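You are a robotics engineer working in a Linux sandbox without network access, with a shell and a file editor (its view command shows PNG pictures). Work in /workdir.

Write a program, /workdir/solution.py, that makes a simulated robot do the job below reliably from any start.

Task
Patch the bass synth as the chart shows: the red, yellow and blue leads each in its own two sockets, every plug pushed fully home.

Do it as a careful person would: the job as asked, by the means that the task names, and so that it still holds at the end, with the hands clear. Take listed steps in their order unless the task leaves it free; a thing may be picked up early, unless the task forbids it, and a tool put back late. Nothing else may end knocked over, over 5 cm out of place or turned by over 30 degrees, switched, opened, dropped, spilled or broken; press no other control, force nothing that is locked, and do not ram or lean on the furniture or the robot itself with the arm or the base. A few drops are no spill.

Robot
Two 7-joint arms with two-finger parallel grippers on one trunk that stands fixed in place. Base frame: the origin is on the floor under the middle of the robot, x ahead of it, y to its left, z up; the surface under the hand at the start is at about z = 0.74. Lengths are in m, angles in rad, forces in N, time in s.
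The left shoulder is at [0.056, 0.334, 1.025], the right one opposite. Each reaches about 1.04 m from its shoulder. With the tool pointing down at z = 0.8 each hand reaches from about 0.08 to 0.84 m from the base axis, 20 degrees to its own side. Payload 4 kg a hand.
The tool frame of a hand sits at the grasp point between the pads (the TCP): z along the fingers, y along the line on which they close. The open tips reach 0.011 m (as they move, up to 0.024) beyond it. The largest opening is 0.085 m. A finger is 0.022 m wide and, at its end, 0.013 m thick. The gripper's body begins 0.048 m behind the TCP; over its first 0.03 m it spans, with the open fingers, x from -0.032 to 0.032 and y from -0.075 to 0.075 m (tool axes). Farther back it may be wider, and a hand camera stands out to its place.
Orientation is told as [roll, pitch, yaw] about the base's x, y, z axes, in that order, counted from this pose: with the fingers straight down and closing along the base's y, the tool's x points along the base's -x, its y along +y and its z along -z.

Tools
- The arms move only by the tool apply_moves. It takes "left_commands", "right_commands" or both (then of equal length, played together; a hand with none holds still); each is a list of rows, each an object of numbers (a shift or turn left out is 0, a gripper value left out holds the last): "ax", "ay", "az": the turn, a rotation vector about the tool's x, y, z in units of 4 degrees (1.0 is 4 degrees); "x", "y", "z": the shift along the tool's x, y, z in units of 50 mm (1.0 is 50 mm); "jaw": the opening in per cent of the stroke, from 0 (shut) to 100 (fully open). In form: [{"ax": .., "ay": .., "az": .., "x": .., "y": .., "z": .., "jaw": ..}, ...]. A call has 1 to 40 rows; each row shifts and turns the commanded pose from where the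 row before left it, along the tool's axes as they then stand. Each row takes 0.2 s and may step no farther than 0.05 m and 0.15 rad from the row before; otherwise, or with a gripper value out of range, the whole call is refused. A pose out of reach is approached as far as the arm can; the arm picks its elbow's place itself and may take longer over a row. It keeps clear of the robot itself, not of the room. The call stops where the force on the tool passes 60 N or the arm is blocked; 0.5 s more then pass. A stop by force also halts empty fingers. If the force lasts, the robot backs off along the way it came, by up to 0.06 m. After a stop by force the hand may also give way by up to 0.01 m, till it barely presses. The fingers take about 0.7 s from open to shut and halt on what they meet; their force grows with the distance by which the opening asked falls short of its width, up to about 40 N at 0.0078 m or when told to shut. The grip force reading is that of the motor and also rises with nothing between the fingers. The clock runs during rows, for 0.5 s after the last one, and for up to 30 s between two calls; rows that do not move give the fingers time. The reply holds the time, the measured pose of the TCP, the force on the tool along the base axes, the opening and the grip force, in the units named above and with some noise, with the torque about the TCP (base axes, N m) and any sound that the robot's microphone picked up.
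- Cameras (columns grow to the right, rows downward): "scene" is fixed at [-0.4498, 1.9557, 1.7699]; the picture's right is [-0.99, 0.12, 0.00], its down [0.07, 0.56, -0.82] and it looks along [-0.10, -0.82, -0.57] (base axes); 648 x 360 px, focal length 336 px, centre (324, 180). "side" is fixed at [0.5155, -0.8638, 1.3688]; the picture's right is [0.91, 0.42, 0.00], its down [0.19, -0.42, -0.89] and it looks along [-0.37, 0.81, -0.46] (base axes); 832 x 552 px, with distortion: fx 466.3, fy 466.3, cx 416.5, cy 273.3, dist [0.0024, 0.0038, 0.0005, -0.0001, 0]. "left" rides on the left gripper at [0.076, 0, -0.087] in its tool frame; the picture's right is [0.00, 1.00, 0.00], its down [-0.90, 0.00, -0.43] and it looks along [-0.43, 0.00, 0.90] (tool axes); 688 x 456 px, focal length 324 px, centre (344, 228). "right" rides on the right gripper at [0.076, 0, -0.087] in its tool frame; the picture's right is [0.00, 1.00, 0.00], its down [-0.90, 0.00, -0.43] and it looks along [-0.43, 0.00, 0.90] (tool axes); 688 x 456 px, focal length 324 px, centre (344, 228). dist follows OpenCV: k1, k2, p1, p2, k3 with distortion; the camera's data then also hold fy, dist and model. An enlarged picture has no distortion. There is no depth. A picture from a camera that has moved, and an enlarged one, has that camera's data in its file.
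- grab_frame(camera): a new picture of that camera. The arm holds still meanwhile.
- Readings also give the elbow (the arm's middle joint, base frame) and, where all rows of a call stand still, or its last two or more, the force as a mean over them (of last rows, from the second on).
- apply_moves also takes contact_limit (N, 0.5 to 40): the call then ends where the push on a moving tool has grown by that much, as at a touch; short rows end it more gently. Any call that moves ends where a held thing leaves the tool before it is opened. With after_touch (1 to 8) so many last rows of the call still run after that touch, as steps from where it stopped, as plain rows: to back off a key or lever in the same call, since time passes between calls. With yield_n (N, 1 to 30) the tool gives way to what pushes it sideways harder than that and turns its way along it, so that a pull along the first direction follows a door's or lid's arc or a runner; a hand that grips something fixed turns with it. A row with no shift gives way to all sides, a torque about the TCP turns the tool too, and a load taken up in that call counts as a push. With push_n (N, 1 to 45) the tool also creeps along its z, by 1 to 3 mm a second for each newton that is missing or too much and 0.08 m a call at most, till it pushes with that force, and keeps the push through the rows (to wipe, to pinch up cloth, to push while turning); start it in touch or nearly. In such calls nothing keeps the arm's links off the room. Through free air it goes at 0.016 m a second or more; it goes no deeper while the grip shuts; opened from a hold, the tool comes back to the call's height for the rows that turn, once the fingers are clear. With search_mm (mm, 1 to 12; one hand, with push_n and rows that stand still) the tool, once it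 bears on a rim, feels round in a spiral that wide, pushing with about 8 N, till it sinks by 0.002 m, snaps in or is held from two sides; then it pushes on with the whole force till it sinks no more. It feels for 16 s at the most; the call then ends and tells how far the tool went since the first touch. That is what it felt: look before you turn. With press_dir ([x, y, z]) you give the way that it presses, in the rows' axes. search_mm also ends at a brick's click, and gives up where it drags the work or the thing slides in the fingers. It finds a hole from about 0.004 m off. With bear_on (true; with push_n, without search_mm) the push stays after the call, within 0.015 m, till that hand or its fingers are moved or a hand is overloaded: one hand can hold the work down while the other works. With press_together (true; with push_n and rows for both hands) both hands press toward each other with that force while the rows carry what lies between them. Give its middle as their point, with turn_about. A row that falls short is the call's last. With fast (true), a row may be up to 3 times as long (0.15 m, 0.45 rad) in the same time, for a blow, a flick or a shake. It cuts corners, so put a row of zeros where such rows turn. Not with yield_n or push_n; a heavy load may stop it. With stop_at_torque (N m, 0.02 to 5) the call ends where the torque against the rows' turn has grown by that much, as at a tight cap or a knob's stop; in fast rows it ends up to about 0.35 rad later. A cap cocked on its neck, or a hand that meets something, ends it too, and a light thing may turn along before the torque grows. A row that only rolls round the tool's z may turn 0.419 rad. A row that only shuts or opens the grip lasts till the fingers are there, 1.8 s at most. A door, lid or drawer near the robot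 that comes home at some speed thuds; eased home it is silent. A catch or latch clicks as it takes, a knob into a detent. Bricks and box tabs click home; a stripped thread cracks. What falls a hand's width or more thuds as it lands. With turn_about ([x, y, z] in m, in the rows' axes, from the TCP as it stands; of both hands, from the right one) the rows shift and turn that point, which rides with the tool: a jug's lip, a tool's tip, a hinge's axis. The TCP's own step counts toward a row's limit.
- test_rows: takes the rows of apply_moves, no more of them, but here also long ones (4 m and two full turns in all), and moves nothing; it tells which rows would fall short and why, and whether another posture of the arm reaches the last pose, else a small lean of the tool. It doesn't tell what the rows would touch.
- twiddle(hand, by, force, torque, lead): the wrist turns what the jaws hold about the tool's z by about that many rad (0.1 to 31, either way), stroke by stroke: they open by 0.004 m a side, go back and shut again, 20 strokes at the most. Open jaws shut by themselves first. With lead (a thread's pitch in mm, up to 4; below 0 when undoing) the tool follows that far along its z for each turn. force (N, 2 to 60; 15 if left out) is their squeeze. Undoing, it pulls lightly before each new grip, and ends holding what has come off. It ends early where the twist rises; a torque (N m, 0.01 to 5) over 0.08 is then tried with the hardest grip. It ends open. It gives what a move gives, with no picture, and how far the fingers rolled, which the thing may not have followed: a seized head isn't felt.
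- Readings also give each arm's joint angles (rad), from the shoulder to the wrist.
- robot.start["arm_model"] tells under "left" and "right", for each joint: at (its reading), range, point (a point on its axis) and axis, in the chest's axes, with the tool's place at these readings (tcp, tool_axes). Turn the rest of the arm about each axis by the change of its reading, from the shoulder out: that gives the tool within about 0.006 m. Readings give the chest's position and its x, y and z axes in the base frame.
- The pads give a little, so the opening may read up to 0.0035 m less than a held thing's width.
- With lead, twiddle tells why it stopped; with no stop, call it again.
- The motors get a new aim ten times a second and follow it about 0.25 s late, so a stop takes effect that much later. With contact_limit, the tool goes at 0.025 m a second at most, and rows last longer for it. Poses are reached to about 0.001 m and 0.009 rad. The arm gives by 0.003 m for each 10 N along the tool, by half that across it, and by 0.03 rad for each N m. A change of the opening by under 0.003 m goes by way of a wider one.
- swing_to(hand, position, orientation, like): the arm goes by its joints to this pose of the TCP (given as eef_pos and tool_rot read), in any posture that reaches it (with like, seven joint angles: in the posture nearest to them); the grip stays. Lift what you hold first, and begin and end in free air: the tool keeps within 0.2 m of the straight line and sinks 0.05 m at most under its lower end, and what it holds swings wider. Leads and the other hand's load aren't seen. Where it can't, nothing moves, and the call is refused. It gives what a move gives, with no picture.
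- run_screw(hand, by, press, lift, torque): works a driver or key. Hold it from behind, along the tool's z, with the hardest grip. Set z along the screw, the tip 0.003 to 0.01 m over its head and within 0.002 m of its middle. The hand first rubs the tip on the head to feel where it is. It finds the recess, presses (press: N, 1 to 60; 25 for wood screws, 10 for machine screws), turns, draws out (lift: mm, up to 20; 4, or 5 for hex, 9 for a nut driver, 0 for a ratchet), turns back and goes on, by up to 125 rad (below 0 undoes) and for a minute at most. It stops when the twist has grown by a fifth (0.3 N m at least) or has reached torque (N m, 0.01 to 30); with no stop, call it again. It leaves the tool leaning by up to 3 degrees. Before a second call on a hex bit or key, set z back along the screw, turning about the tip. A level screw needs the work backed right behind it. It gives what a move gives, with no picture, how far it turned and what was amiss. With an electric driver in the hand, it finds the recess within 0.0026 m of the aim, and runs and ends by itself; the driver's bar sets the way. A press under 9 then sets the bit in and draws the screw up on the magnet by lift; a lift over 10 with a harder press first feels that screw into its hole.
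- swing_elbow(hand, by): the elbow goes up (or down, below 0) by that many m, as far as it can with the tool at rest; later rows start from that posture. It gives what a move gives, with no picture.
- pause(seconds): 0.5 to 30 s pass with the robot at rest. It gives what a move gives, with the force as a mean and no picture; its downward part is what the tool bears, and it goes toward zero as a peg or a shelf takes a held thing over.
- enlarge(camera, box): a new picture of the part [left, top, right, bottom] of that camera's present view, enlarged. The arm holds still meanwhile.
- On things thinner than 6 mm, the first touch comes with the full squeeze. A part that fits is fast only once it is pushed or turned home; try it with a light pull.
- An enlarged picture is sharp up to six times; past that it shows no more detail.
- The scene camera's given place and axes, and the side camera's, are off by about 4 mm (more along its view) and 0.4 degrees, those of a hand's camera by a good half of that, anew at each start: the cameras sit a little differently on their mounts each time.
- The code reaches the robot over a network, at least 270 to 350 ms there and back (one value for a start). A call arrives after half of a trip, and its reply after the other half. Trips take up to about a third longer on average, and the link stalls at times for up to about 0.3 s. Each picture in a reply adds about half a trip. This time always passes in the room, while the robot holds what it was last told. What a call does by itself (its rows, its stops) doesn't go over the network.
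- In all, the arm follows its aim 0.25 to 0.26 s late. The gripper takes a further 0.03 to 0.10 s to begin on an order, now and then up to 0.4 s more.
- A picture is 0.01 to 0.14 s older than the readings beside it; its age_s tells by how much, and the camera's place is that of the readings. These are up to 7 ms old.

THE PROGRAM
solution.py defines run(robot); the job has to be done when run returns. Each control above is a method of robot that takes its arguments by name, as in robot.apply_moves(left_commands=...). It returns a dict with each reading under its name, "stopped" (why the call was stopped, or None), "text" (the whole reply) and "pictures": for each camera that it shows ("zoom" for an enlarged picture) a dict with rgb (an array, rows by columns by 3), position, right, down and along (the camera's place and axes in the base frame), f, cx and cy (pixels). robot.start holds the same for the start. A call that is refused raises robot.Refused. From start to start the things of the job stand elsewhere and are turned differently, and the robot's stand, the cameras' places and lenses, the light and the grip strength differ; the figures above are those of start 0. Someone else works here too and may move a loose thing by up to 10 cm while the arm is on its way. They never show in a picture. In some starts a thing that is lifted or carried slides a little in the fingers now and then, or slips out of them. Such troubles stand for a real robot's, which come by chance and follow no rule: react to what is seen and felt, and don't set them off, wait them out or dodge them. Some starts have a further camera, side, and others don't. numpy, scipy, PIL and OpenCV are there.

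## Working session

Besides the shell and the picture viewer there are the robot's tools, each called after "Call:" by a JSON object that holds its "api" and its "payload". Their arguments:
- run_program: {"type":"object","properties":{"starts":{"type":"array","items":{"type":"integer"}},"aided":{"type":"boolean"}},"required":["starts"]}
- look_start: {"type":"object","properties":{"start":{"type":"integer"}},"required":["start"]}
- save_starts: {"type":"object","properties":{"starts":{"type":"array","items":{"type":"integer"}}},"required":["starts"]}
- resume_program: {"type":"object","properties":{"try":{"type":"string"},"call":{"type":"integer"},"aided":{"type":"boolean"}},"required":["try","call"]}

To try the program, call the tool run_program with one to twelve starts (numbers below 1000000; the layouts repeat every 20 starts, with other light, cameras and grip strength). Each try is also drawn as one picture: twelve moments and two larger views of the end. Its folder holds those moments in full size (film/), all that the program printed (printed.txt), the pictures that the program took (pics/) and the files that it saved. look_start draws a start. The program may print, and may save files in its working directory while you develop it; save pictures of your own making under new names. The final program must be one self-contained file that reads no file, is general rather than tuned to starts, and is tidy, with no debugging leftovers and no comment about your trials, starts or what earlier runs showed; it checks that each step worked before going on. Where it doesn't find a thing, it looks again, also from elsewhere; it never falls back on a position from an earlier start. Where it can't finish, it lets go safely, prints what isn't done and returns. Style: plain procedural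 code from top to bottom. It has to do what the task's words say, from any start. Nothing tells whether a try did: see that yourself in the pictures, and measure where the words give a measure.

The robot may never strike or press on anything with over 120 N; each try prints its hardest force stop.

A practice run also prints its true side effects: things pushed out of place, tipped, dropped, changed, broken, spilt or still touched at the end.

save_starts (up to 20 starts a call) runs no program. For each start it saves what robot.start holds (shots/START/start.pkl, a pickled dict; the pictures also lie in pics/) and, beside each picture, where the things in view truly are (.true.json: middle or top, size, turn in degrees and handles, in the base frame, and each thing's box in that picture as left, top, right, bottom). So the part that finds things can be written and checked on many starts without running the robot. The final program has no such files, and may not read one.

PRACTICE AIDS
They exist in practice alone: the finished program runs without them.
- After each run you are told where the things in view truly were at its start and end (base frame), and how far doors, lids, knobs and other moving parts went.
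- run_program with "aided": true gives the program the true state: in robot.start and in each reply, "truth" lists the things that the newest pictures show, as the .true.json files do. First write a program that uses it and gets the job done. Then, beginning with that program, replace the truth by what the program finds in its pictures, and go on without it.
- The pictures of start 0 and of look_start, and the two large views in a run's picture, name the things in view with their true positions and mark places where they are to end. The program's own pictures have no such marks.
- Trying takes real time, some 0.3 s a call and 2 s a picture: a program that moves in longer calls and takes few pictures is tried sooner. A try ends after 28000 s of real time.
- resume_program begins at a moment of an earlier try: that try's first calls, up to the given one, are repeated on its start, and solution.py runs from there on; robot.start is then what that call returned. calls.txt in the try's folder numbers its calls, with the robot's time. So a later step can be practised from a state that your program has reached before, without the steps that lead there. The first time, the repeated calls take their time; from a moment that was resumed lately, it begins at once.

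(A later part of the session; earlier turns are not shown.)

```bash
cd /workdir; sed -n 420,900p dev/core.py
```

```text
            return False
    return True


def holding(cell, hand):
    return 0.008 < cell.reading[hand + '_opening'] < 0.0165


def check_hold(cell, hands):
    if not all(holding(cell, hand) for hand in hands if hand in cell.held):
        raise Setback('a plug has slipped out of the fingers')


def near_cables(cell, poses):
    return any(position[2] < 0.99 and np.linalg.norm((position - hole(cell, socket))[:2]) < 0.13
               for position, _ in poses for socket in cell.seated)


def travel(cell, goals, step, **options):
    """Takes the hands straight toward their goal poses, with a soft start and end; tells whether nothing stopped them."""
    starts = {hand: pose(cell, hand) for hand in goals}
    length = max(distance(starts[hand], goals[hand], 0.3) for hand in goals)
    shares = 0.5 - 0.5 * np.cos(np.linspace(0, np.pi, int(length / step) + 3))
    rows = {hand: rows_through([between(starts[hand], goals[hand], s) for s in shares]) for hand in goals}
    return play(cell, rows, **options)


def glide(cell, goals, step=0.025, slack=0.005, wary=False):
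    """Takes the hands to their goal poses, feeling their way near cables; where they meet something, they go back."""
    starts = {hand: pose(cell, hand) for hand in goals}
    wary = wary or near_cables(cell, [between(starts[hand], goals[hand], s) for hand in goals for s in (0, 0.5, 1)])
    for _ in range(2):
        for hand in goals:
            if cell.reading[hand + '_elbow'][2] < 1.0:
                cell.reading = cell.robot.swing_elbow(hand=hand, by=0.12)
                trace_move(cell, [hand])  #DEV
        free = travel(cell, goals, step, **({'contact_limit': TOUCH} if wary else {}))
        check_hold(cell, goals)
        if not free or any(np.linalg.norm(force(cell, hand)) > TUG for hand in goals):
            travel(cell, starts, step, contact_limit=TUG)
            raise Setback('something is in the way')
        if all(distance(pose(cell, hand), goals[hand]) < slack for hand in goals):
            return
    raise Setback('a pose was not reached')


def rise(cell, hands, height):
    """Takes those of these hands straight up that are lower than this."""
    poses = {hand: pose(cell, hand) for hand in hands}
    goals = {hand: (np.append(position[:2], height), axes)
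             for hand, (position, axes) in poses.items() if position[2] < height - 0.01}
    if goals:
        glide(cell, goals, 0.015, wary=True)


def settle(cell, hand, goal):
    """Works off what is left between the hand and its goal pose."""
    for _ in range(4):
        if distance(pose(cell, hand), goal) > 0.0007:
            glide(cell, {hand: goal})


def shift(cell, hand, by, step=0.002, **options):
    """Shifts a hand evenly; tells whether it went all the way."""
    position, axes = pose(cell, hand)
    shares = np.linspace(0, 1, int(np.linalg.norm(by) / step) + 2)
    return play(cell, {hand: rows_through([(position + by * s, axes) for s in shares])}, **options)


def set_jaw(cell, hand, opening):
    play(cell, {hand: [{'jaw': opening}]})


def in_reach(cell, hand, poses):
    reply = cell.robot.test_rows(**{hand + '_commands': rows_through([pose(cell, hand)] + poses)})
    trace('  reach', reply['text'][:200])  #DEV
    return 'short' not in reply['text']


def outward(hand, azimuth):
    """The level direction at this angle from the robot's side of the table toward the hand's own side."""
    return np.array([-np.cos(azimuth), SIDE[hand] * np.sin(azimuth), 0.0])


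def leaning(hand, azimuth, lean):
    """Tool axes for a hand that leans outward from its fingertips, with its camera on the inner side."""
    z = -outward(hand, azimuth) * np.sin(lean) - UP * np.cos(lean)
    x = -outward(hand, azimuth) * np.cos(lean) + UP * np.sin(lean)
    return np.column_stack([x, np.cross(z, x), z])


def viewing(cell, hand, target, azimuth, tilt, distance):
    """The pose from which the hand's camera looks at target, tilted so far from straight down."""
    eye, along = cell.camera[hand]['eye'], cell.camera[hand]['axes'][:, 2]
    axes = leaning(hand, azimuth, tilt - np.arctan2(along[0], along[2]))
    return target - axes @ (eye + along * distance), axes


def home_pose(cell, hand):
    return viewing(cell, hand, np.array([0.42, 0.22 * SIDE[hand], TABLE]), np.pi / 2, np.radians(20), 0.44)


def swing_home(cell, hand):
    position, axes = home_pose(cell, hand)
    turn = Rot.from_matrix(axes @ TOOL_DOWN).as_euler('xyz')
    cell.reading = cell.robot.swing_to(hand=hand, position=position.tolist(), orientation=turn.tolist(), like=ELBOW_OUT)
    trace_move(cell, [hand])  #DEV
    cell.posture[hand] = np.array(cell.reading[hand + '_joint angles'])


def back_out(cell, hand):
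    """Takes an empty hand back and up; where a cable has caught on it, it first draws farther back."""
    for _ in range(4):
        position, axes = pose(cell, hand)
        clear = position - 0.04 * axes[:, 2]
        if position[2] > 0.98 or travel(cell, {hand: (np.append(clear[:2], 1.0), axes)}, 0.02, contact_limit=TOUCH):
            return
        for goal in (position, position - 0.05 * axes[:, 2]):
            travel(cell, {hand: (goal, axes)}, 0.02, contact_limit=TOUCH)
    raise Setback('a hand is caught')


def go_home(cell, hand):
    """Takes an empty hand up and out to where it overlooks its half of the table."""
    back_out(cell, hand)
    goal = home_pose(cell, hand)
    try:
        if distance(pose(cell, hand), goal) > 0.01:
            glide(cell, {hand: goal}, 0.03)
    except Setback:
        swing_home(cell, hand)
    if np.abs(cell.reading[hand + '_joint angles'] - cell.posture[hand]).max() > 0.45:
        swing_home(cell, hand)


def look(cell, hand, target=None, zoom=2.0):
    """A view from a hand's camera, enlarged about the target if there is one."""
    if target is None:
        picture = cell.robot.grab_frame(camera=hand)['pictures'][hand]
    else:
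        position, axes = pose(cell, hand)
        size = np.array(cell.camera[hand]['rgb'].shape[1::-1])
        corner = np.clip(project(cell.camera[hand], (target - position) @ axes) - size / zoom / 2, 0, size - size / zoom)
        box = [int(v) for v in (*corner, *(corner + size / zoom))]
        picture = cell.robot.enlarge(camera=hand, box=box)['pictures']['zoom']
    trace_picture(cell, hand, picture)  #DEV
    return make_view(picture, cell.mount[hand], cell.grey[hand])


# ---------------------------------------------------------------- choosing poses

def hole(cell, socket):
    return on_synth(cell.synth, GRID[socket])


def obstacles(cell, seated):
    """Points on the synth, its knobs, the chart behind it and the plugs in these sockets."""
    x, y = np.meshgrid(np.linspace(-CASE[0], CASE[0], 58), np.linspace(-CASE[1], CASE[1], 27))
    top = on_synth(cell.synth, np.column_stack([x.ravel(), y.ravel()]))
    rim = top[(np.abs(x).ravel() == CASE[0]) | (np.abs(y).ravel() == CASE[1])]
    turns = np.linspace(0, 2 * np.pi, 8, endpoint=False)
    circle = np.column_stack([np.cos(turns), np.sin(turns)])
    knobs = on_synth(cell.synth, (KNOBS[:, None] + 0.012 * circle).reshape(-1, 2)) + 0.016 * UP
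    y, z = (v.ravel() for v in np.meshgrid(np.arange(-0.3, 0.3, 0.015), np.arange(0.06, 0.27, 0.015)))
    chart = np.column_stack([top[:, 0].max() + 0.6 * z, cell.synth[1] + y, TABLE + z])
    plugs = [on_synth(cell.synth, GRID[socket] + RADIUS * circle) + height * UP
             for socket in seated for height in np.arange(0.008, 0.09, 0.008)]
    return np.vstack([top, rim - 0.018 * UP, rim - 0.036 * UP, knobs, chart] + plugs)


def clearance(goal, points, boxes=HAND_BOXES):
    """The least distance between the hand at this pose and the points; below 0 where they are inside it."""
    local = (points - goal[0]) @ goal[1]
    local = local[np.abs(local + [0, 0, 0.1]).max(1) < 0.2]
    gap = np.abs(local[:, None] - boxes.mean(1)) - (boxes[:, 1] - boxes[:, 0]) / 2
    return np.min(np.linalg.norm(np.maximum(gap, 0), axis=2) + np.minimum(gap.max(2), 0), initial=0.1)


def strain(hand, goal):
    """How awkward a pose is for the arm: 0 if easy, over 1 if hardly in reach."""
    wrist = goal[0] - WRIST * goal[1][:, 2]
    reach = np.linalg.norm(wrist - [0.056, 0.334 * SIDE[hand], 1.025])
    return max(0, 0.32 - reach) / 0.06 + 4 * (reach < 0.25) + max(0, reach - 0.66) / 0.06 + max(0, 0.21 - wrist[0]) / 0.06


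def crowding(room):
    """The cost of so little room."""
    return 10.0 if room < 0.001 else max(0, 0.012 - room) / 0.008


def cable_crowding(cell, goal, seated):
    """The cost of coming close to the cables that rise from these sockets, and of reaching through their arches."""
    heights = np.arange(0.02, 0.15, 0.03)[:, None] * UP
    stems = np.reshape([hole(cell, socket) + heights[:4] for socket in seated], (-1, 3))
    arches = np.reshape([on_synth(cell.synth, place) + heights for pair in cell.chart.values() if set(pair) <= set(seated)
                         for place in np.linspace(*GRID[pair], 7)], (-1, 3))
    return max(0, 0.03 - clearance(goal, stems)) / 0.02 + 4 * (clearance(goal, arches) < 0)


def hand_crowding(cell, hand, goal):
    """The cost of coming close to the other hand."""
    position, axes = pose(cell, OTHER[hand])
    return crowding(clearance(goal, position + HAND_POINTS @ axes.T) - 0.035)


def grasps(cell, hand, plug, seated, leads):
    """Ways to take hold of a plug as (cost, pose), best first; those at a wide or negative angle only serve to carry it."""
    points = obstacles(cell, seated)
    hung_by = plug[0] - 0.04 * plug[1] + np.arange(0.02, 0.15 if plug[1, 2] < -0.5 else 0, 0.015)[:, None] * UP
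    found = []
    for azimuth, (angle, cost) in itertools.product(np.radians(np.arange(-20, 141, 10)), GRASP_COSTS.items()):
        level = leaning(hand, azimuth, 0)[:, 1]
        y = unit(level - plug[1] * (level @ plug[1]))
        z = plug[1] * np.cos(np.radians(angle)) + np.cross(y, plug[1]) * np.sin(np.radians(angle))
        axes = np.column_stack([np.cross(y, z), y, z])
        if y @ level < 0.8 or z[2] > (0.1 if cell.held else -0.3) or (cell.held and not 0 < angle < 60):
            continue
        lowest = plug[0, 2] - 0.011 * abs(axes[2, 0]) - 0.025 * abs(axes[2, 1]) - TABLE
        depth = max(GRIP_DEPTH, 0.024 + lowest / min(z[2], -0.1))
        goal, behind = (plug[0] - z * depth, axes), (plug[0] - z * 0.17, axes)
        if depth > 0.029 or (goal[0] + HAND_POINTS[HAND_POINTS[:, 2] < -0.012] @ axes.T)[:, 2].min() < TABLE + 0.008:
            continue
        cost += (crowding(clearance(goal, points)) + min(1.5, crowding(clearance(goal, leads, HAND_BOXES[:1]) + 0.006))
                 + cable_crowding(cell, goal, seated) + 30 * max(0, 0.012 - clearance(goal, hung_by))
                 + hand_crowding(cell, hand, goal) + hand_crowding(cell, hand, behind)
                 + strain(hand, goal) + strain(hand, behind) / 2 + 2 * max(0, z[2] + 0.3)
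                 + 0.3 * (azimuth - np.pi / 2) ** 2 + 3 * (1 - y @ level) + 20 * max(0, abs(plug[0, 1] - cell.synth[1]) - 0.3))
        found.append((cost, goal))
    return sorted((way for way in found if way[0] < 8), key=lambda way: way[0])


def upright(hand, grip, tip, azimuth):
    """The pose in which a plug, held as grip tells in the tool's axes, stands on its tip at this point."""
    axes = leaning(hand, azimuth, GRIP_ANGLE)
    axes = Rot.align_vectors([-UP], [axes @ grip[1]])[0].as_matrix() @ axes
    return tip + MIDDLE * UP - axes @ grip[0], axes


def grip_angle(grip):
    return np.arctan2(-grip[1, 0], grip[1, 2])


def stroke(grip):
    """How deep a plug held like this can be put in: home, or far enough to be gripped afresh, or not at all."""
    room = MIDDLE - np.max((HAND_POINTS - grip[0]) @ grip[1]) - 0.001
    if room < STARTED or grip_angle(grip) < np.radians(43) or abs(grip[0, 0]) > 0.012 or not 0.004 < grip[0, 2] < 0.029:
        return 0.0
    return SHANK if room > SHANK and grip_angle(grip) < np.radians(65) and abs(grip[0, 0]) < 0.007 else STARTED


def approaches(cell, hand, grip, socket, seated):
    """The sides from which a hand can bring its plug into a socket as (cost, azimuth), best first."""
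    points = obstacles(cell, seated)
    points = points[(points[:, 2] > cell.synth[2] + 0.005) & (np.linalg.norm(points - hole(cell, socket), axis=1) < 0.25)]
    found, on_the_way = [], 0
    for azimuth in np.radians(np.arange(110, -26, -5)):
        goal = upright(hand, grip, hole(cell, socket) - stroke(grip) * UP, azimuth)
        on_the_way = max(on_the_way, strain(hand, (goal[0] + 0.12 * UP, goal[1]))) if azimuth < np.pi / 2 else 0
        failures = sum(place == socket and abs(side - azimuth) < 0.15 for place, side in cell.failed)
        cost = (crowding(clearance(goal, points) + 0.002) + cable_crowding(cell, goal, seated)
                + strain(hand, goal) + on_the_way + 0.3 * (azimuth - np.radians(75)) ** 2)
        if cost < 8:
            found.append((cost + 0.5 * failures, azimuth))
    return sorted(found)


def nominal_grip():
    return np.array([[0, 0, GRIP_DEPTH], [-np.sin(GRIP_ANGLE), 0, np.cos(GRIP_ANGLE)]])


def best_turns(cell, sockets, seated):
    """Which hand serves which of a lead's sockets, and in what order: (cost, [(hand, socket), ...])."""
    options = []
    left, right = sorted(sockets, key=lambda socket: GRID[socket, 0])
    pairs = [(left, right), (right, left)] if GRID[left, 0] == GRID[right, 0] else [(left, right)]
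    for pair in pairs:
        for turns in itertools.permutations(zip(SIDE, pair)):
            first = approaches(cell, turns[0][0], nominal_grip(), turns[0][1], seated)
            second = approaches(cell, turns[1][0], nominal_grip(), turns[1][1], [*seated, turns[0][1]])
            if first and second:
                options.append((first[0][0] + second[0][0] - 0.1 * first[0][1], turns))
    return min(options, default=(30.0, None))


def lead_order(cell):
    """The order of the leads that leaves the hands most room."""
    costs = {}
    for count in range(3):
        for done in itertools.combinations(COLOURS, count):
            for colour in set(COLOURS) - set(done):
                seated = [socket for other in done for socket in cell.chart[other]]
                costs[frozenset(done), colour] = best_turns(cell, cell.chart[colour], seated)[0]
    trace('order costs', {(''.join(c[0] for c in k[0]), k[1]): round(v, 2) for k, v in costs.items()})  #DEV
    return min(itertools.permutations(COLOURS), key=lambda order: sum(costs[frozenset(order[:k]), order[k]] for k in range(3)))


# ---------------------------------------------------------------- looking round

def lookouts(cell, hand):
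    """Takes an empty hand to one place after another that overlooks the table, and gives the view from each."""
    go_home(cell, hand)
    yield look(cell, hand)
    for x, y, azimuth, tilt in ((0.52, 0.02, 70, 25), (0.34, 0.10, 95, 5), (0.50, 0.36, 80, 0)):
        try:
            target = np.array([x, y * SIDE[hand], TABLE])
            glide(cell, {hand: viewing(cell, hand, target, np.radians(azimuth), np.radians(tilt), 0.44)}, slack=0.04)
        except Setback:
            continue
        yield look(cell, hand)
    go_home(cell, hand)


def note_synth(cell, view):
    """Takes the synth's pose from a view if it has moved; tells whether the view shows it."""
    known, found = fit_synth(view, cell.synth, cell.seated, 4), search_synth(view, cell.seated)
    nuts = [0 if synth is None else len(spot_nuts(view, synth, cell.seated)[0]) for synth in (known, found)]
    if nuts[1] > nuts[0] and np.linalg.norm((found - cell.synth)[:2]) > 0.004:
        trace('synth', found, (found - cell.synth) * 1000, nuts)  #DEV
        cell.synth = np.array([found[0], found[1], cell.synth[2], found[3]])
    return any(nuts)


def find_synth(cell):
    """Looks for the synth from where the hands are, then from elsewhere with those that are free."""
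    free = [hand for hand in ('right', 'left') if hand not in cell.held]
    views = itertools.chain((look(cell, hand) for hand in ('right', 'left')), *[lookouts(cell, hand) for hand in free])
    found = any(note_synth(cell, view) for view in views)
    for hand in free:
        go_home(cell, hand)
    return found


def calibrate(cell, hand):
    """Finds how a hand's camera sits on its mount, from three views of the sockets."""
    sights = []
    for azimuth, tilt in ((88, 32), (70, -8), (35, 12)):
        target = on_synth(cell.synth, GRID.mean(0))
        position, axes = viewing(cell, hand, target, np.radians(azimuth), np.radians(tilt), 0.27)
        glide(cell, {hand: (position - 0.03 * axes[:, 0], axes)}, slack=0.04)
        view = look(cell, hand, target)
        synth = fit_synth(view, cell.synth, least=6)
        synth = search_synth(view) if synth is None else synth
        if synth is None:
            raise Setback('the sockets are not in view')
        sights.append((view['picture'], spot_nuts(view, synth)))

    def errors(v):
        seen = [nut_errors(make_view(picture, v[:6]), v[6:], nuts) / 0.15 for picture, nuts in sights]
        return np.concatenate(seen + [v[:3] / 0.003, v[3:6] / 0.004])

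    fit = least_squares(errors, np.append(np.zeros(6), synth), loss='soft_l1', x_scale=0.001)
    trace('calib', hand, fit.x[:6] * 1000, fit.x[6:] * 1000, 'rms', 0.15 * fit.fun.std(), [len(s[1][0]) for s in sights])  #DEV
    if 0.15 * fit.fun.std() > 0.5 or np.abs(fit.x[:3]).max() > 0.015:
        raise Setback('the views of the synth disagree')
    cell.mount[hand], cell.synth = fit.x[:6], fit.x[6:]


def find_chart(cell, hand):
    for azimuth, tilt, aside in ((15, 42, 0.0), (25, 38, 0.06), (10, 42, -0.07)):
        target = np.array([cell.synth[0] + 0.2, cell.synth[1] + aside, TABLE + 0.11])
        try:
            glide(cell, {hand: viewing(cell, hand, target, np.radians(azimuth), np.radians(tilt), 0.42)}, slack=0.04)
        except Setback:
            continue
        cell.chart = read_chart(look(cell, hand, target, 1.7))
        if cell.chart:
            return
    raise Setback('the chart could not be read')


def note_leads(cell, view):
    """Remembers where on the table the view shows each colour."""
    x, y = np.meshgrid(np.arange(0.15, cell.synth[0] + 0.1, 0.002), np.arange(-0.48, 0.48, 0.002) + cell.synth[1])
    places = np.dstack([x, y, np.full_like(x, TABLE + 0.004)])
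    for colour in COLOURS:
        seen = sample(tint(view, colour), view, places) > 1
        cell.leads[colour] = np.vstack([cell.leads[colour], places[seen]])


def other_leads(cell, colour):
    return np.vstack([cell.leads[other] for other in COLOURS if other != colour])


def easiest_plug(cell, colour):
    """The loose plug of a colour that is easiest to take, and the hand for it."""
    cell.leads = {name: np.zeros((0, 3)) for name in COLOURS}
    for hand in SIDE:
        go_home(cell, hand)
    plugs = []
    tours = [[look(cell, hand) for hand in SIDE]]
    for views in itertools.chain(tours, ([view] for hand in SIDE for view in lookouts(cell, hand))):
        for view in views:
            note_synth(cell, view)
            note_leads(cell, view)
            plugs += lying_plugs(view, colour, cell.synth)
        doubts = [4 * max(0, 0.9 - score) + 2 * sum(np.linalg.norm((plug[0] - place)[:2]) < 0.025 for place in cell.mistaken)
                  for score, plug in plugs]
        options = [(cost + doubt, hand, plug) for doubt, (_, plug) in zip(doubts, plugs) for hand in SIDE
                   for cost, _ in grasps(cell, hand, plug, cell.seated, other_leads(cell, colour))[:1] if cost + doubt < 8]
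        trace('plugs', colour, [(round(s, 2), p) for s, p in plugs], 'options', [(round(c, 2), h, p[0]) for c, h, p in options])  #DEV
        if options:
            return min(options, key=lambda option: option[0])[1:]
    cell.mistaken.clear()
    raise Setback(f'no {colour} plug can be reached')


# ---------------------------------------------------------------- taking hold

def in_world(cell, hand, grip):
    position, axes = pose(cell, hand)
    return np.array([position + axes @ grip[0], axes @ grip[1]])


def in_tool(cell, hand, plug):
    position, axes = pose(cell, hand)
    return np.array([plug[0] - position, plug[1]]) @ axes


def sight_plug(cell, hand, colour, guess, axes):
    """Measures a plug from two places behind the grip with these axes."""
    points = obstacles(cell, cell.seated)
    stands = []
    for aside, up in itertools.product((-0.1, -0.05, 0, 0.05, 0.1), (0, 0.06)):
        goal = (guess[0] + axes @ [up - 0.054, aside, -0.165], axes)
        cost = (20 * aside ** 2 + 3 * up + strain(hand, goal) + crowding(clearance(goal, points) - 0.025)
                + cable_crowding(cell, goal, cell.seated) + hand_crowding(cell, hand, goal))
        if cost < 10:
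            stands.append((cost, goal))
    pairs = [(a[0] + b[0], a[1], b[1]) for a, b in itertools.combinations(stands, 2) if distance(a[1], b[1]) > 0.075]
    if not pairs:
        return None
    views = []
    for goal in sorted(min(pairs, key=lambda pair: pair[0])[1:], key=lambda goal: distance(goal, pose(cell, hand))):
        glide(cell, {hand: goal}, slack=0.03)
        views.append(tinted(look(cell, hand, guess[0], 1.8), colour, 0.24))
    others = [in_world(cell, h, grip)[0] for h, grip in cell.held.items()]
    plug = plug_in_space(views, guess, others + [hole(cell, socket) + 0.02 * UP for socket in cell.seated])
    trace_fit(cell, 'sight', views, plug, guess)  #DEV
    return plug


def choose_grasp(cell, hand, colour, plug):
    for _, goal in grasps(cell, hand, plug, cell.seated, other_leads(cell, colour))[:8]:
        if in_reach(cell, hand, [(goal[0] - 0.12 * goal[1][:, 2], goal[1]), goal]):
            return goal
    raise Setback(f'the {colour} plug is out of reach')


def close_on(cell, hand, colour, plug, goal):
    """Closes the fingers on a plug, unless a last look shows that it has moved; tells whether it is held."""
    position, axes = goal
    glide(cell, {hand: (position - 0.11 * axes[:, 2], axes)}, slack=0.02)
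    glide(cell, {hand: (position - 0.04 * axes[:, 2], axes)})
    view = tinted(look(cell, hand, plug[0], 3.0), colour, 0.16)
    now = fit_plug([view], plug, stiffness=np.array([np.eye(3) / 0.002, np.eye(3) / 0.05]))
    trace_fit(cell, 'last look', [view], now, plug)  #DEV
    if agreement([view], now) < 0.55 or np.linalg.norm(now[0] - plug[0]) > 0.003:
        return False
    position = position + axes[:, 1] * ((now[0] - plug[0]) @ axes[:, 1])
    spare = 0.003 if (plug[0] - position) @ axes[:, 2] > GRIP_DEPTH + 0.001 else 0.0
    glide(cell, {hand: (position - 0.03 * axes[:, 2], axes)})
    if not (shift(cell, hand, 0.02 * axes[:, 2], 0.004, contact_limit=4)
            and shift(cell, hand, position + spare * axes[:, 2] - pose(cell, hand)[0], contact_limit=3)):
        shift(cell, hand, -0.0005 * axes[:, 2])
    trace('  short', (position - pose(cell, hand)[0]) @ axes * 1000)  #DEV
    if (position - pose(cell, hand)[0]) @ axes[:, 2] < 0.005:
        grip = in_tool(cell, hand, now) * [1, 0, 1]
        set_jaw(cell, hand, 0)
        if holding(cell, hand):
            cell.held[hand] = np.array([grip[0], unit(grip[1])])
            return True
        set_jaw(cell, hand, OPEN)
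    shift(cell, hand, -0.05 * axes[:, 2], 0.01)
    return False


def take(cell, hand, colour, guesses):
    """Takes hold of a plug, looking for it about where one guess after the other tells."""
    set_jaw(cell, hand, OPEN)
    for guess in guesses:
        for _ in range(3):
```

```bash
cd /workdir; sed -n 900,1400p dev/core.py
```

```text
        for _ in range(3):
            plug = sight_plug(cell, hand, colour, guess, choose_grasp(cell, hand, colour, guess)[1])
            if plug is None:
                break
            well_seen = np.linalg.norm(plug[0] - guess[0]) < 0.06 and plug[1] @ guess[1] > 0.8
            if well_seen and close_on(cell, hand, colour, plug, choose_grasp(cell, hand, colour, plug)):
                return
            guess = plug
    raise Setback(f'the {colour} plug could not be taken')


def measure_grip(cell, hand, colour, view=None, tip_height=None):
    """Sees how the plug sits in the fingers now; tells whether it can be put into a socket like that."""
    if not stroke(cell.held[hand]):
        return False
    axes = pose(cell, hand)[1]
    expected = in_world(cell, hand, cell.held[hand])
    view = tinted(view or look(cell, hand, expected[0], 3.0), colour, 0.12)
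    sight = unit(expected[0] - view['eye'])
    across = np.cross(axes[:, 1], sight)
    trials = np.array([[expected[0] + across * slide + sight * depth, Rot.from_rotvec(axes[:, 1] * turn).apply(expected[1])]
                       for slide in np.arange(-0.012, 0.0121, 0.001) for depth in np.arange(-0.012, 0.0121, 0.004)
                       for turn in np.radians(np.r_[-100:-28:8, -28:45:4])])
    trials = trials[trials[:, 1] @ across * np.sign(across @ axes[:, 0]) < -0.13]
    change = np.minimum(np.linalg.norm(trials - expected, axis=2), 0.3) @ [3.0, 0.25]
    plug = trials[np.argmax(agreement([view], trials, 0.0008) - change)]
    stiffness = np.array([np.diag([400.0, 1000, 400]) @ axes.T, np.diag([5.0, 100, 5]) @ axes.T])
    if tip_height is not None:
        expected[0, 2] = tip_height + MIDDLE
        stiffness[0] = np.diag([200.0, 200, 10000])
    plug = fit_plug([view], plug, expected, stiffness)
    trace_fit(cell, 'grip', [view], plug, expected, hand)  #DEV
    if agreement([view], plug) < 0.55:
        return False
    cell.held[hand] = in_tool(cell, hand, plug)
    return stroke(cell.held[hand]) > 0


def let_go(cell, hand):
    set_jaw(cell, hand, OPEN)
    cell.held.pop(hand, None)
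    cell.unfit.discard(hand)
    shift(cell, hand, -0.04 * pose(cell, hand)[1][:, 2], 0.005, contact_limit=5)


def station(cell):
    """The place over the table in front of the synth where a lead is taken in both hands."""
    return np.array([np.clip(cell.synth[0] - 0.18, 0.37, 0.46), 0.0, TABLE])


def carrying(hand, grip, slant):
    """Tool axes with which a held plug's tip points about so far outward from straight down."""
    return leaning(hand, np.pi / 2, np.clip(grip_angle(grip) - slant, -0.5, 0.6))


def hanging_from(plug):
    """About where the other plug of a lead hangs from this one."""
    return np.array([plug[0] - 0.085 * unit(plug[1] * [1, 1, 0]) - (0.29 + 0.09 * plug[1, 2]) * UP, -UP])


def lifted_pose(cell, hand):
    """The pose in which a hand lets the lead's other plug hang over the station."""
    axes = carrying(hand, cell.held[hand], np.radians(45))
    below = hanging_from(cell.held[hand] @ axes.T)[0]
    return station(cell) + [0, 0.13 * SIDE[hand], 0.17 - below[2]], axes


def side_by_side(cell):
    """Brings the hands that hold plugs next to each other over the station."""
    rise(cell, cell.held, 0.88)
    glide(cell, {hand: upright(hand, nominal_grip(), station(cell) + [0, 0.09 * SIDE[hand], 0.15], np.pi / 2)
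                 for hand in cell.held}, 0.018)


def draw_out(cell, hand):
    """Draws a cable from under the synth's edge: straight up, giving way sideways, so that the synth is not dragged along.

    Such a pull turns the plug in the fingers, so it has to be gripped afresh later.
    """
    cell.unfit.add(hand)
    for _ in range(40):
        pull = force(cell, hand)
        if pose(cell, hand)[0][2] > 1.12 or np.linalg.norm(pull) > TUG or not holding(cell, hand):
            return
        shift(cell, hand, 0.012 * UP + np.clip(pull * [0.006, 0.006, 0], -0.02, 0.02), 0.005, contact_limit=TUG)


def hand_over(cell, colour, holder):
    """Lifts a lead by the plug in one hand and takes its other plug with the free hand."""
    try:
        rise(cell, [holder], 0.95)
        glide(cell, {holder: lifted_pose(cell, holder)}, 0.012, 0.06, wary=True)
    except Setback:
        draw_out(cell, holder)
        glide(cell, {holder: lifted_pose(cell, holder)}, 0.012, 0.06, wary=True)
    cell.reading = cell.robot.pause(seconds=5)
    trace_hang(cell, holder)  #DEV
    check_hold(cell, [holder])
    plug = in_world(cell, holder, cell.held[holder])
    take(cell, OTHER[holder], colour, [hanging_from(plug), np.array([plug[0] - 0.24 * UP, -UP])])


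def give_up_grip(cell, hand):
    """Lets one of two held plugs hang again, so that it can be taken afresh.

    The less the plug points down, the more slack its cable needs; drawn taut, it would kink.
    """
    holder = OTHER[hand]
    axes = leaning(hand, np.pi / 2, GRIP_ANGLE)
    askew = 1 + axes[2] @ cell.held[hand][1]
    position = station(cell) + [0, (0.02 + 0.02 * askew) * SIDE[hand], 0.175 + 0.08 * askew]
    travel(cell, {holder: lifted_pose(cell, holder), hand: (position, axes)}, 0.018, contact_limit=4)
    check_hold(cell, [holder])
    let_go(cell, hand)
    glide(cell, {hand: (pose(cell, hand)[0] - 0.1 * axes[:, 2], axes)})


def lay_out(cell):
    """Lets a held lead hang from one hand and trails it out, tip first, along the front of the synth."""
    if len(cell.held) == 2:
        side_by_side(cell)
        give_up_grip(cell, 'left')
        go_home(cell, 'left')
    for hand, grip in cell.held.items():
        rise(cell, [hand], 0.95)
        way = np.sign(grip_angle(grip))
        for aside, height, slant in ((-0.1, 0.38, 45), (0.13, 0.08, 90)):
            goal = station(cell) + [-0.02, way * aside * SIDE[hand], height], carrying(hand, grip, way * np.radians(slant))
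            glide(cell, {hand: goal}, 0.015, 0.06, wary=True)


def put_down(cell, colour):
    """Lays a held lead out, or just lowers it if it is caught, and lets go; next time it is taken by its other plug."""
    if colour not in cell.seated.values():
        try:
            lay_out(cell)
        except Setback as setback:
            print(f'{colour} lead: {setback}')
    for hand in list(cell.held):
        shift(cell, hand, (TABLE + 0.028 - pose(cell, hand)[0][2]) * UP, 0.005, contact_limit=3)
        cell.mistaken.append(in_world(cell, hand, cell.held[hand])[0])
        let_go(cell, hand)
        go_home(cell, hand)


# ---------------------------------------------------------------- plugging in

def tip_of(cell, hand):
    middle, axis = in_world(cell, hand, cell.held[hand])
    return middle + MIDDLE * axis


def depth_in(cell, hand):
    """How far the tip of a held plug is below the sockets' mouths."""
    return cell.synth[2] - tip_of(cell, hand)[2]


def look_at_socket(cell, hand, colour, socket, tip_height=None):
    """Measures the synth and the held plug in one picture, so that the camera's own errors cancel."""
    view = look(cell, hand, hole(cell, socket) + 0.045 * UP, 1.6)
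    clear = depth_in(cell, hand) < -0.025
    synth = fit_synth(view, cell.synth, [*cell.seated] + [socket] * (not clear), 2)
    trace('  synth', None if synth is None else (synth - cell.synth) * 1000, spot_nuts(view, cell.synth, cell.seated)[0])  #DEV
    if synth is not None:
        cell.synth = synth
    elif clear:
        raise Setback('the sockets are not where they were')
    if not measure_grip(cell, hand, colour, view, tip_height):
        cell.unfit.add(hand)
        raise Setback(f'the {colour} plug has slid in the fingers')


def find_opening(cell, hand, colour, socket, azimuth):
    """Lines the plug up over the socket and lets its tip in, trying again beside it where it meets the rim."""
    for height in (0.035, 0.008):
        glide(cell, {hand: upright(hand, cell.held[hand], hole(cell, socket) + height * UP, azimuth)}, 0.012)
        look_at_socket(cell, hand, colour, socket)
    back = outward(hand, azimuth)
    for along, aside in ((0, 0), (0, 0), (1.5, 0), (-1.5, 0), (0, 1.3), (0, -1.3), (3, 0), (-3, 0)):
        aim = hole(cell, socket) + 0.001 * (along * back + aside * np.cross(UP, back))
        settle(cell, hand, upright(hand, cell.held[hand], aim + 0.005 * UP, azimuth))
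        trace_tip(cell, hand, socket)  #DEV
        shift(cell, hand, -0.019 * UP, contact_limit=7)
        depth = depth_in(cell, hand)
        trace('  probe depth', depth * 1000, force(cell, hand))  #DEV
        if depth > 0.007 or not holding(cell, hand):
            return
        try:
            look_at_socket(cell, hand, colour, socket, cell.synth[2] if depth < 0.004 else None)
        finally:
            shift(cell, hand, (0.007 + max(depth, 0)) * UP)
    cell.unfit.add(hand)
    raise Setback(f'the {colour} plug does not go into {NAMES[socket]}')


def relax(cell, hand):
    """Gives way until the hand neither pushes nor pulls."""
    for _ in range(6):
        if np.linalg.norm(force(cell, hand)) < 2.0:
            return
        shift(cell, hand, force(cell, hand) * [0.0002, 0.0002, 0.00035], 0.004)


def push_home(cell, hand):
    """Pushes the plug down, giving way sideways, until it goes no farther; tells whether it snapped in."""
    snapped = False
    for _ in range(16):
        left = SHANK - depth_in(cell, hand)
        if force(cell, hand)[2] > (17 if snapped else 30) or left < -0.008 or not holding(cell, hand):
            break
        give = np.clip(force(cell, hand) * [1, 1, 0] * 0.00015, -0.001, 0.001)
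        shift(cell, hand, give - (0.002 if snapped else max(0.003, left / 2)) * UP, contact_limit=20)
        snapped = snapped or heard(cell, 'snap')
        trace('  push', depth_in(cell, hand) * 1000, force(cell, hand), snapped)  #DEV
    return snapped


def standing_out(cell, view, colour, socket):
    """How far short of home the plug in a socket stands, as the view shows it; None if it shows none."""
    synth = fit_synth(view, cell.synth, [*cell.seated, socket], 2)
    home = np.array([on_synth(cell.synth if synth is None else synth, GRID[socket]) + (MIDDLE - SHANK) * UP, -UP])
    view = tinted(view, colour, (home[0] - view['eye']) @ view['axes'][:, 2])
    trials = np.array([[home[0] + height * UP, -UP] for height in np.arange(-0.002, 0.027, 0.001)])
    stiffness = np.array([np.diag([10000.0, 10000, 0]), np.eye(3) * 100])
    plug = fit_plug([view], trials[np.argmax(agreement([view], trials, 0.0008))], home, stiffness)
    trace_fit(cell, 'seated ' + NAMES[socket], [view], plug, home)  #DEV
    return plug[0, 2] - home[0, 2] if agreement([view], plug) > 0.55 else None


def finish_plug(cell, hand, colour, socket):
    """Pushes the held plug home if the grip allows that, lets go of it and looks how it stands."""
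    snapped = stroke(cell.held[hand]) == SHANK and push_home(cell, hand)
    relax(cell, hand)
    let_go(cell, hand)
    height = standing_out(cell, look(cell, hand, hole(cell, socket) + 0.03 * UP, 1.6), colour, socket)
    if snapped or height is not None:
        cell.seated[socket] = colour
        if height is None or height > (0.0015 if snapped else 0.001):
            cell.doubtful.add(socket)
    go_home(cell, hand)


def way_in(cell, hand, grip, socket, seated):
    """The azimuth from which a hand can serve a socket, and the poses that lead to just over it.

    A hand that has far to turn does so more upright, which keeps its wrist away from the shoulder.
    """
    for _, azimuth in approaches(cell, hand, grip, socket, seated)[:8]:
        path = [upright(hand, grip, hole(cell, socket) + height * UP, azimuth) for height in (0.06, -stroke(grip))]
        if angle_between(pose(cell, hand)[1], path[0][1]) > 0.7:
            position, axes = between(pose(cell, hand), path[0], 0.6)
            path.insert(0, (position + 0.03 * UP, axes @ Rot.from_rotvec([0, -0.4, 0]).as_matrix()))
        if in_reach(cell, hand, path):
            trace('way in', hand, NAMES[socket], np.degrees(azimuth))  #DEV
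            return azimuth, path[:-1]
    raise Setback(f'{NAMES[socket]} is out of reach')


def plug_in(cell, hand, colour, socket):
    """Puts the plug in this hand into a socket and lets go of it."""
    rise(cell, [hand], 0.9)
    azimuth, path = way_in(cell, hand, cell.held[hand], socket, cell.seated)
    cell.failed.append((socket, azimuth))
    for goal in path:
        glide(cell, {hand: goal}, 0.015)
    find_opening(cell, hand, colour, socket, azimuth)
    cell.failed.pop()
    finish_plug(cell, hand, colour, socket)


def waiting_pose(cell, hand, socket, busy):
    """Where a hand waits with its plug, near its socket, while the other hand serves the socket busy."""
    tips = [hole(cell, busy) + 0.14 * outward(hand, azimuth) + 0.07 * UP for azimuth in np.radians(np.arange(50, 101, 10))]
    goals = [upright(hand, cell.held[hand], tip, np.pi / 2) for tip in tips]
    return min(goals, key=lambda goal: strain(hand, goal) + 3 * cable_crowding(cell, goal, cell.seated)
               + 10 * np.linalg.norm(goal[0] - hole(cell, socket)))


def plug_in_first(cell, colour):
    """Carries both plugs of a lead to the synth and puts one of them in."""
    turns = best_turns(cell, cell.chart[colour], list(cell.seated))[1]
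    if turns is None:
        raise Setback(f'there is no room at the sockets of the {colour} lead')
    (hand, socket), (waiter, later) = turns
    path = way_in(cell, hand, cell.held[hand], socket, cell.seated)[1]
    glide(cell, {hand: path[0], waiter: waiting_pose(cell, waiter, later, socket)}, 0.015)
    plug_in(cell, hand, colour, socket)


def visit(cell, colour, socket):
    """Brings a free hand up to the plug in a socket: (hand, its pose for the grip, the plug or None)."""
    if not cell.held:
        find_synth(cell)
    others = [other for other in cell.seated if other != socket]
    costs = [(way[0], hand) for hand in SIDE if hand not in cell.held
             for way in approaches(cell, hand, nominal_grip(), socket, others)[:1]]
    if not costs:
        raise Setback(f'there is no room at {NAMES[socket]}')
    hand = min(costs)[1]
    set_jaw(cell, hand, OPEN)
    azimuth, path = way_in(cell, hand, nominal_grip(), socket, others)
    cell.failed.append((socket, azimuth))
    position, axes = upright(hand, nominal_grip(), hole(cell, socket) - 0.02 * UP, azimuth)
    for goal in [(p + 0.05 * UP, a) for p, a in path[:-1]] + [(position - back * axes[:, 2], axes) for back in (0.11, 0.05)]:
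        glide(cell, {hand: goal})
    view = look(cell, hand, hole(cell, socket) + 0.03 * UP, 1.6)
    synth = fit_synth(view, cell.synth, cell.seated, 2)
    cell.synth = cell.synth if synth is None else synth
    height = standing_out(cell, view, colour, socket)
    if height is None:
        if socket in spot_nuts(view, cell.synth, others)[0]:
            del cell.seated[socket]
            cell.doubtful.discard(socket)
        raise Setback(f'no plug is seen in {NAMES[socket]}')
    cell.failed.pop()
    tip = hole(cell, socket) + (height - SHANK) * UP
    return hand, upright(hand, nominal_grip(), tip, azimuth), np.array([tip + MIDDLE * UP, -UP])


def push_again(cell, colour, socket):
    """Looks closely at a plug that may not be home, and pushes it in if it is not."""
    hand, goal, plug = visit(cell, colour, socket)
    if plug[0, 2] - cell.synth[2] < MIDDLE - SHANK + 0.001:
        cell.doubtful.discard(socket)
        go_home(cell, hand)
    elif close_on(cell, hand, colour, plug, goal):
        cell.doubtful.discard(socket)
        finish_plug(cell, hand, colour, socket)


def unplug(cell, colour, socket):
    """Draws a plug out again, so that its lead can be taken afresh in both hands."""
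    hand, goal, plug = visit(cell, colour, socket)
    if not close_on(cell, hand, colour, plug, goal):
        raise Setback(f'the plug in {NAMES[socket]} could not be gripped')
    cell.doubtful.add(socket)
    if not shift(cell, hand, 0.05 * UP, contact_limit=30):
        relax(cell, hand)
        let_go(cell, hand)
        raise Setback(f'the plug in {NAMES[socket]} does not come out')
    del cell.seated[socket]
    cell.doubtful.discard(socket)
    rise(cell, cell.held, 0.95)


# ---------------------------------------------------------------- the job

def is_done(cell, colour):
    return all(socket in cell.seated and socket not in cell.doubtful for socket in cell.chart[colour])


def next_step(cell, colour):
    """Takes the next step toward having this lead home in its sockets."""
    filled = [socket for socket in cell.chart[colour] if socket in cell.seated]
    empty = [socket for socket in cell.chart[colour] if socket not in cell.seated]
    hands = list(cell.held)
    if len(hands) == 2:
        side_by_side(cell)
        unfit = [hand for hand in hands if hand in cell.unfit or not measure_grip(cell, hand, colour)]
        if unfit:
            give_up_grip(cell, unfit[0])
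            raise Setback('a plug has to be gripped afresh')
        plug_in_first(cell, colour)
    elif cell.doubtful.intersection(filled):
        push_again(cell, colour, min(cell.doubtful.intersection(filled)))
    elif filled and hands and hands[0] not in cell.unfit:
        plug_in(cell, hands[0], colour, empty[0])
    elif filled:
        unplug(cell, colour, filled[0])
    elif hands and grip_angle(cell.held[hands[0]]) < 0:
        put_down(cell, colour)
    elif hands:
        hand_over(cell, colour, hands[0])
    else:
        hand, plug = easiest_plug(cell, colour)
        cell.mistaken.append(plug[0])
        take(cell, hand, colour, [plug, plug])
        cell.mistaken.pop()


def recover(cell, colour, setbacks):
    """Notes which plugs are still held and clears the free hands away; after several setbacks, lays the lead down."""
    for hand in SIDE:
        relax(cell, hand)
        if hand in cell.held and not holding(cell, hand):
            let_go(cell, hand)
    for hand in SIDE:
        if hand not in cell.held:
            go_home(cell, hand)
    if setbacks % 3 == 0:
        put_down(cell, colour)
    if len(cell.held) == 2:
        side_by_side(cell)
    find_synth(cell)


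def withdraw(cell):
    """Lets go of what is still held and clears both hands away, as far as that can be done."""
    for hand in SIDE:
        try:
            if hand in cell.held:
                let_go(cell, hand)
            go_home(cell, hand)
        except (Setback, cell.robot.Refused) as setback:
            print(f'{hand} hand: {setback}')


def patch(cell, colour):
    """Works on one lead until both its plugs are home, or leaves it lying."""
    setbacks, troubled = 0, False
    for _ in range(60):
        try:
            if troubled:
                troubled = False
                recover(cell, colour, setbacks)
            if is_done(cell, colour) or setbacks >= 15 or cell.reading['time'] > TIME_LIMIT:
                break
            trace_state(cell, colour)  #DEV
            next_step(cell, colour)
        except (Setback, cell.robot.Refused) as setback:
            print(f'{colour} lead: {setback}')
            trace('SETBACK', colour, setback)  #DEV
            setbacks, troubled = setbacks + 1, True
    try:
        put_down(cell, colour)
    except (Setback, cell.robot.Refused) as setback:
        print(f'{colour} lead: {setback}')
    withdraw(cell)


def review(cell):
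    """Looks over the plugs from both sides, and marks those that are not seen to be home."""
    cell.doubtful.update(cell.seated)
    for hand, azimuth in (('right', 80), ('left', 80), ('right', 50), ('left', 50)):
        if not cell.doubtful:
            return
        target = on_synth(cell.synth, GRID.mean(0)) + 0.02 * UP
        try:
            glide(cell, {hand: viewing(cell, hand, target, np.radians(azimuth), np.radians(38), 0.33)}, slack=0.04)
            view = look(cell, hand, target, 2.6)
            for socket in list(cell.doubtful):
                height = standing_out(cell, view, cell.seated[socket], socket)
                if height is not None and height < 0.002:
                    cell.doubtful.discard(socket)
        except (Setback, cell.robot.Refused) as setback:
            print(f'{hand} hand: {setback}')
        withdraw(cell)


def get_ready(cell):
    """Brings the hands up, finds the synth, sets the cameras right and reads the chart."""
    if not cell.posture:
        glide(cell, {hand: (np.array([0.42, 0.3 * SIDE[hand], 1.12]), pose(cell, hand)[1]) for hand in SIDE}, 0.03)
    for hand in SIDE:
        swing_home(cell, hand)
    if not find_synth(cell):
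        raise Setback('the synth was not found')
    for hand in ('right', 'left'):
        calibrate(cell, hand)
        if hand == 'left':
            find_chart(cell, hand)
        go_home(cell, hand)


def run(robot):
    cell = SimpleNamespace(
        robot=robot, reading=robot.start, camera={}, grey={}, mount={}, posture={},
        synth=np.array([0, 0, NUT_TOP, 0]), chart=None, leads={},
        held={}, unfit=set(),  # The plug in each hand, in tool axes, and the hands that hold theirs badly.
        seated={}, doubtful=set(),  # The colour in each socket, and the sockets whose plug may not be home.
        mistaken=[], failed=[])  # The plugs' places and the ways to a socket that have not worked out.
    for hand in SIDE:
        position, axes = pose(cell, hand)
        view = make_view(robot.start['pictures'][hand])
        cell.camera[hand] = dict(view, eye=(view['eye'] - position) @ axes, axes=axes.T @ view['axes'])
        cell.mount[hand], cell.grey[hand] = np.zeros(6), table_grey(view)
    for _ in range(4):
        try:
            get_ready(cell)
            break
        except (Setback, robot.Refused) as setback:
            print(setback)
            trace('SETBACK', setback)  #DEV
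    else:
        print('Not done: no lead is patched.')
        return
    order = lead_order(cell)
    trace('chart', cell.chart, order)  #DEV
    for _ in range(3):
        for colour in order:
            patch(cell, colour)
        review(cell)
        if all(is_done(cell, colour) for colour in COLOURS):
            print('All three leads are patched.')
            return
    print('Not done:', ', '.join(f'the {colour} lead' for colour in COLOURS if not is_done(cell, colour)))
```

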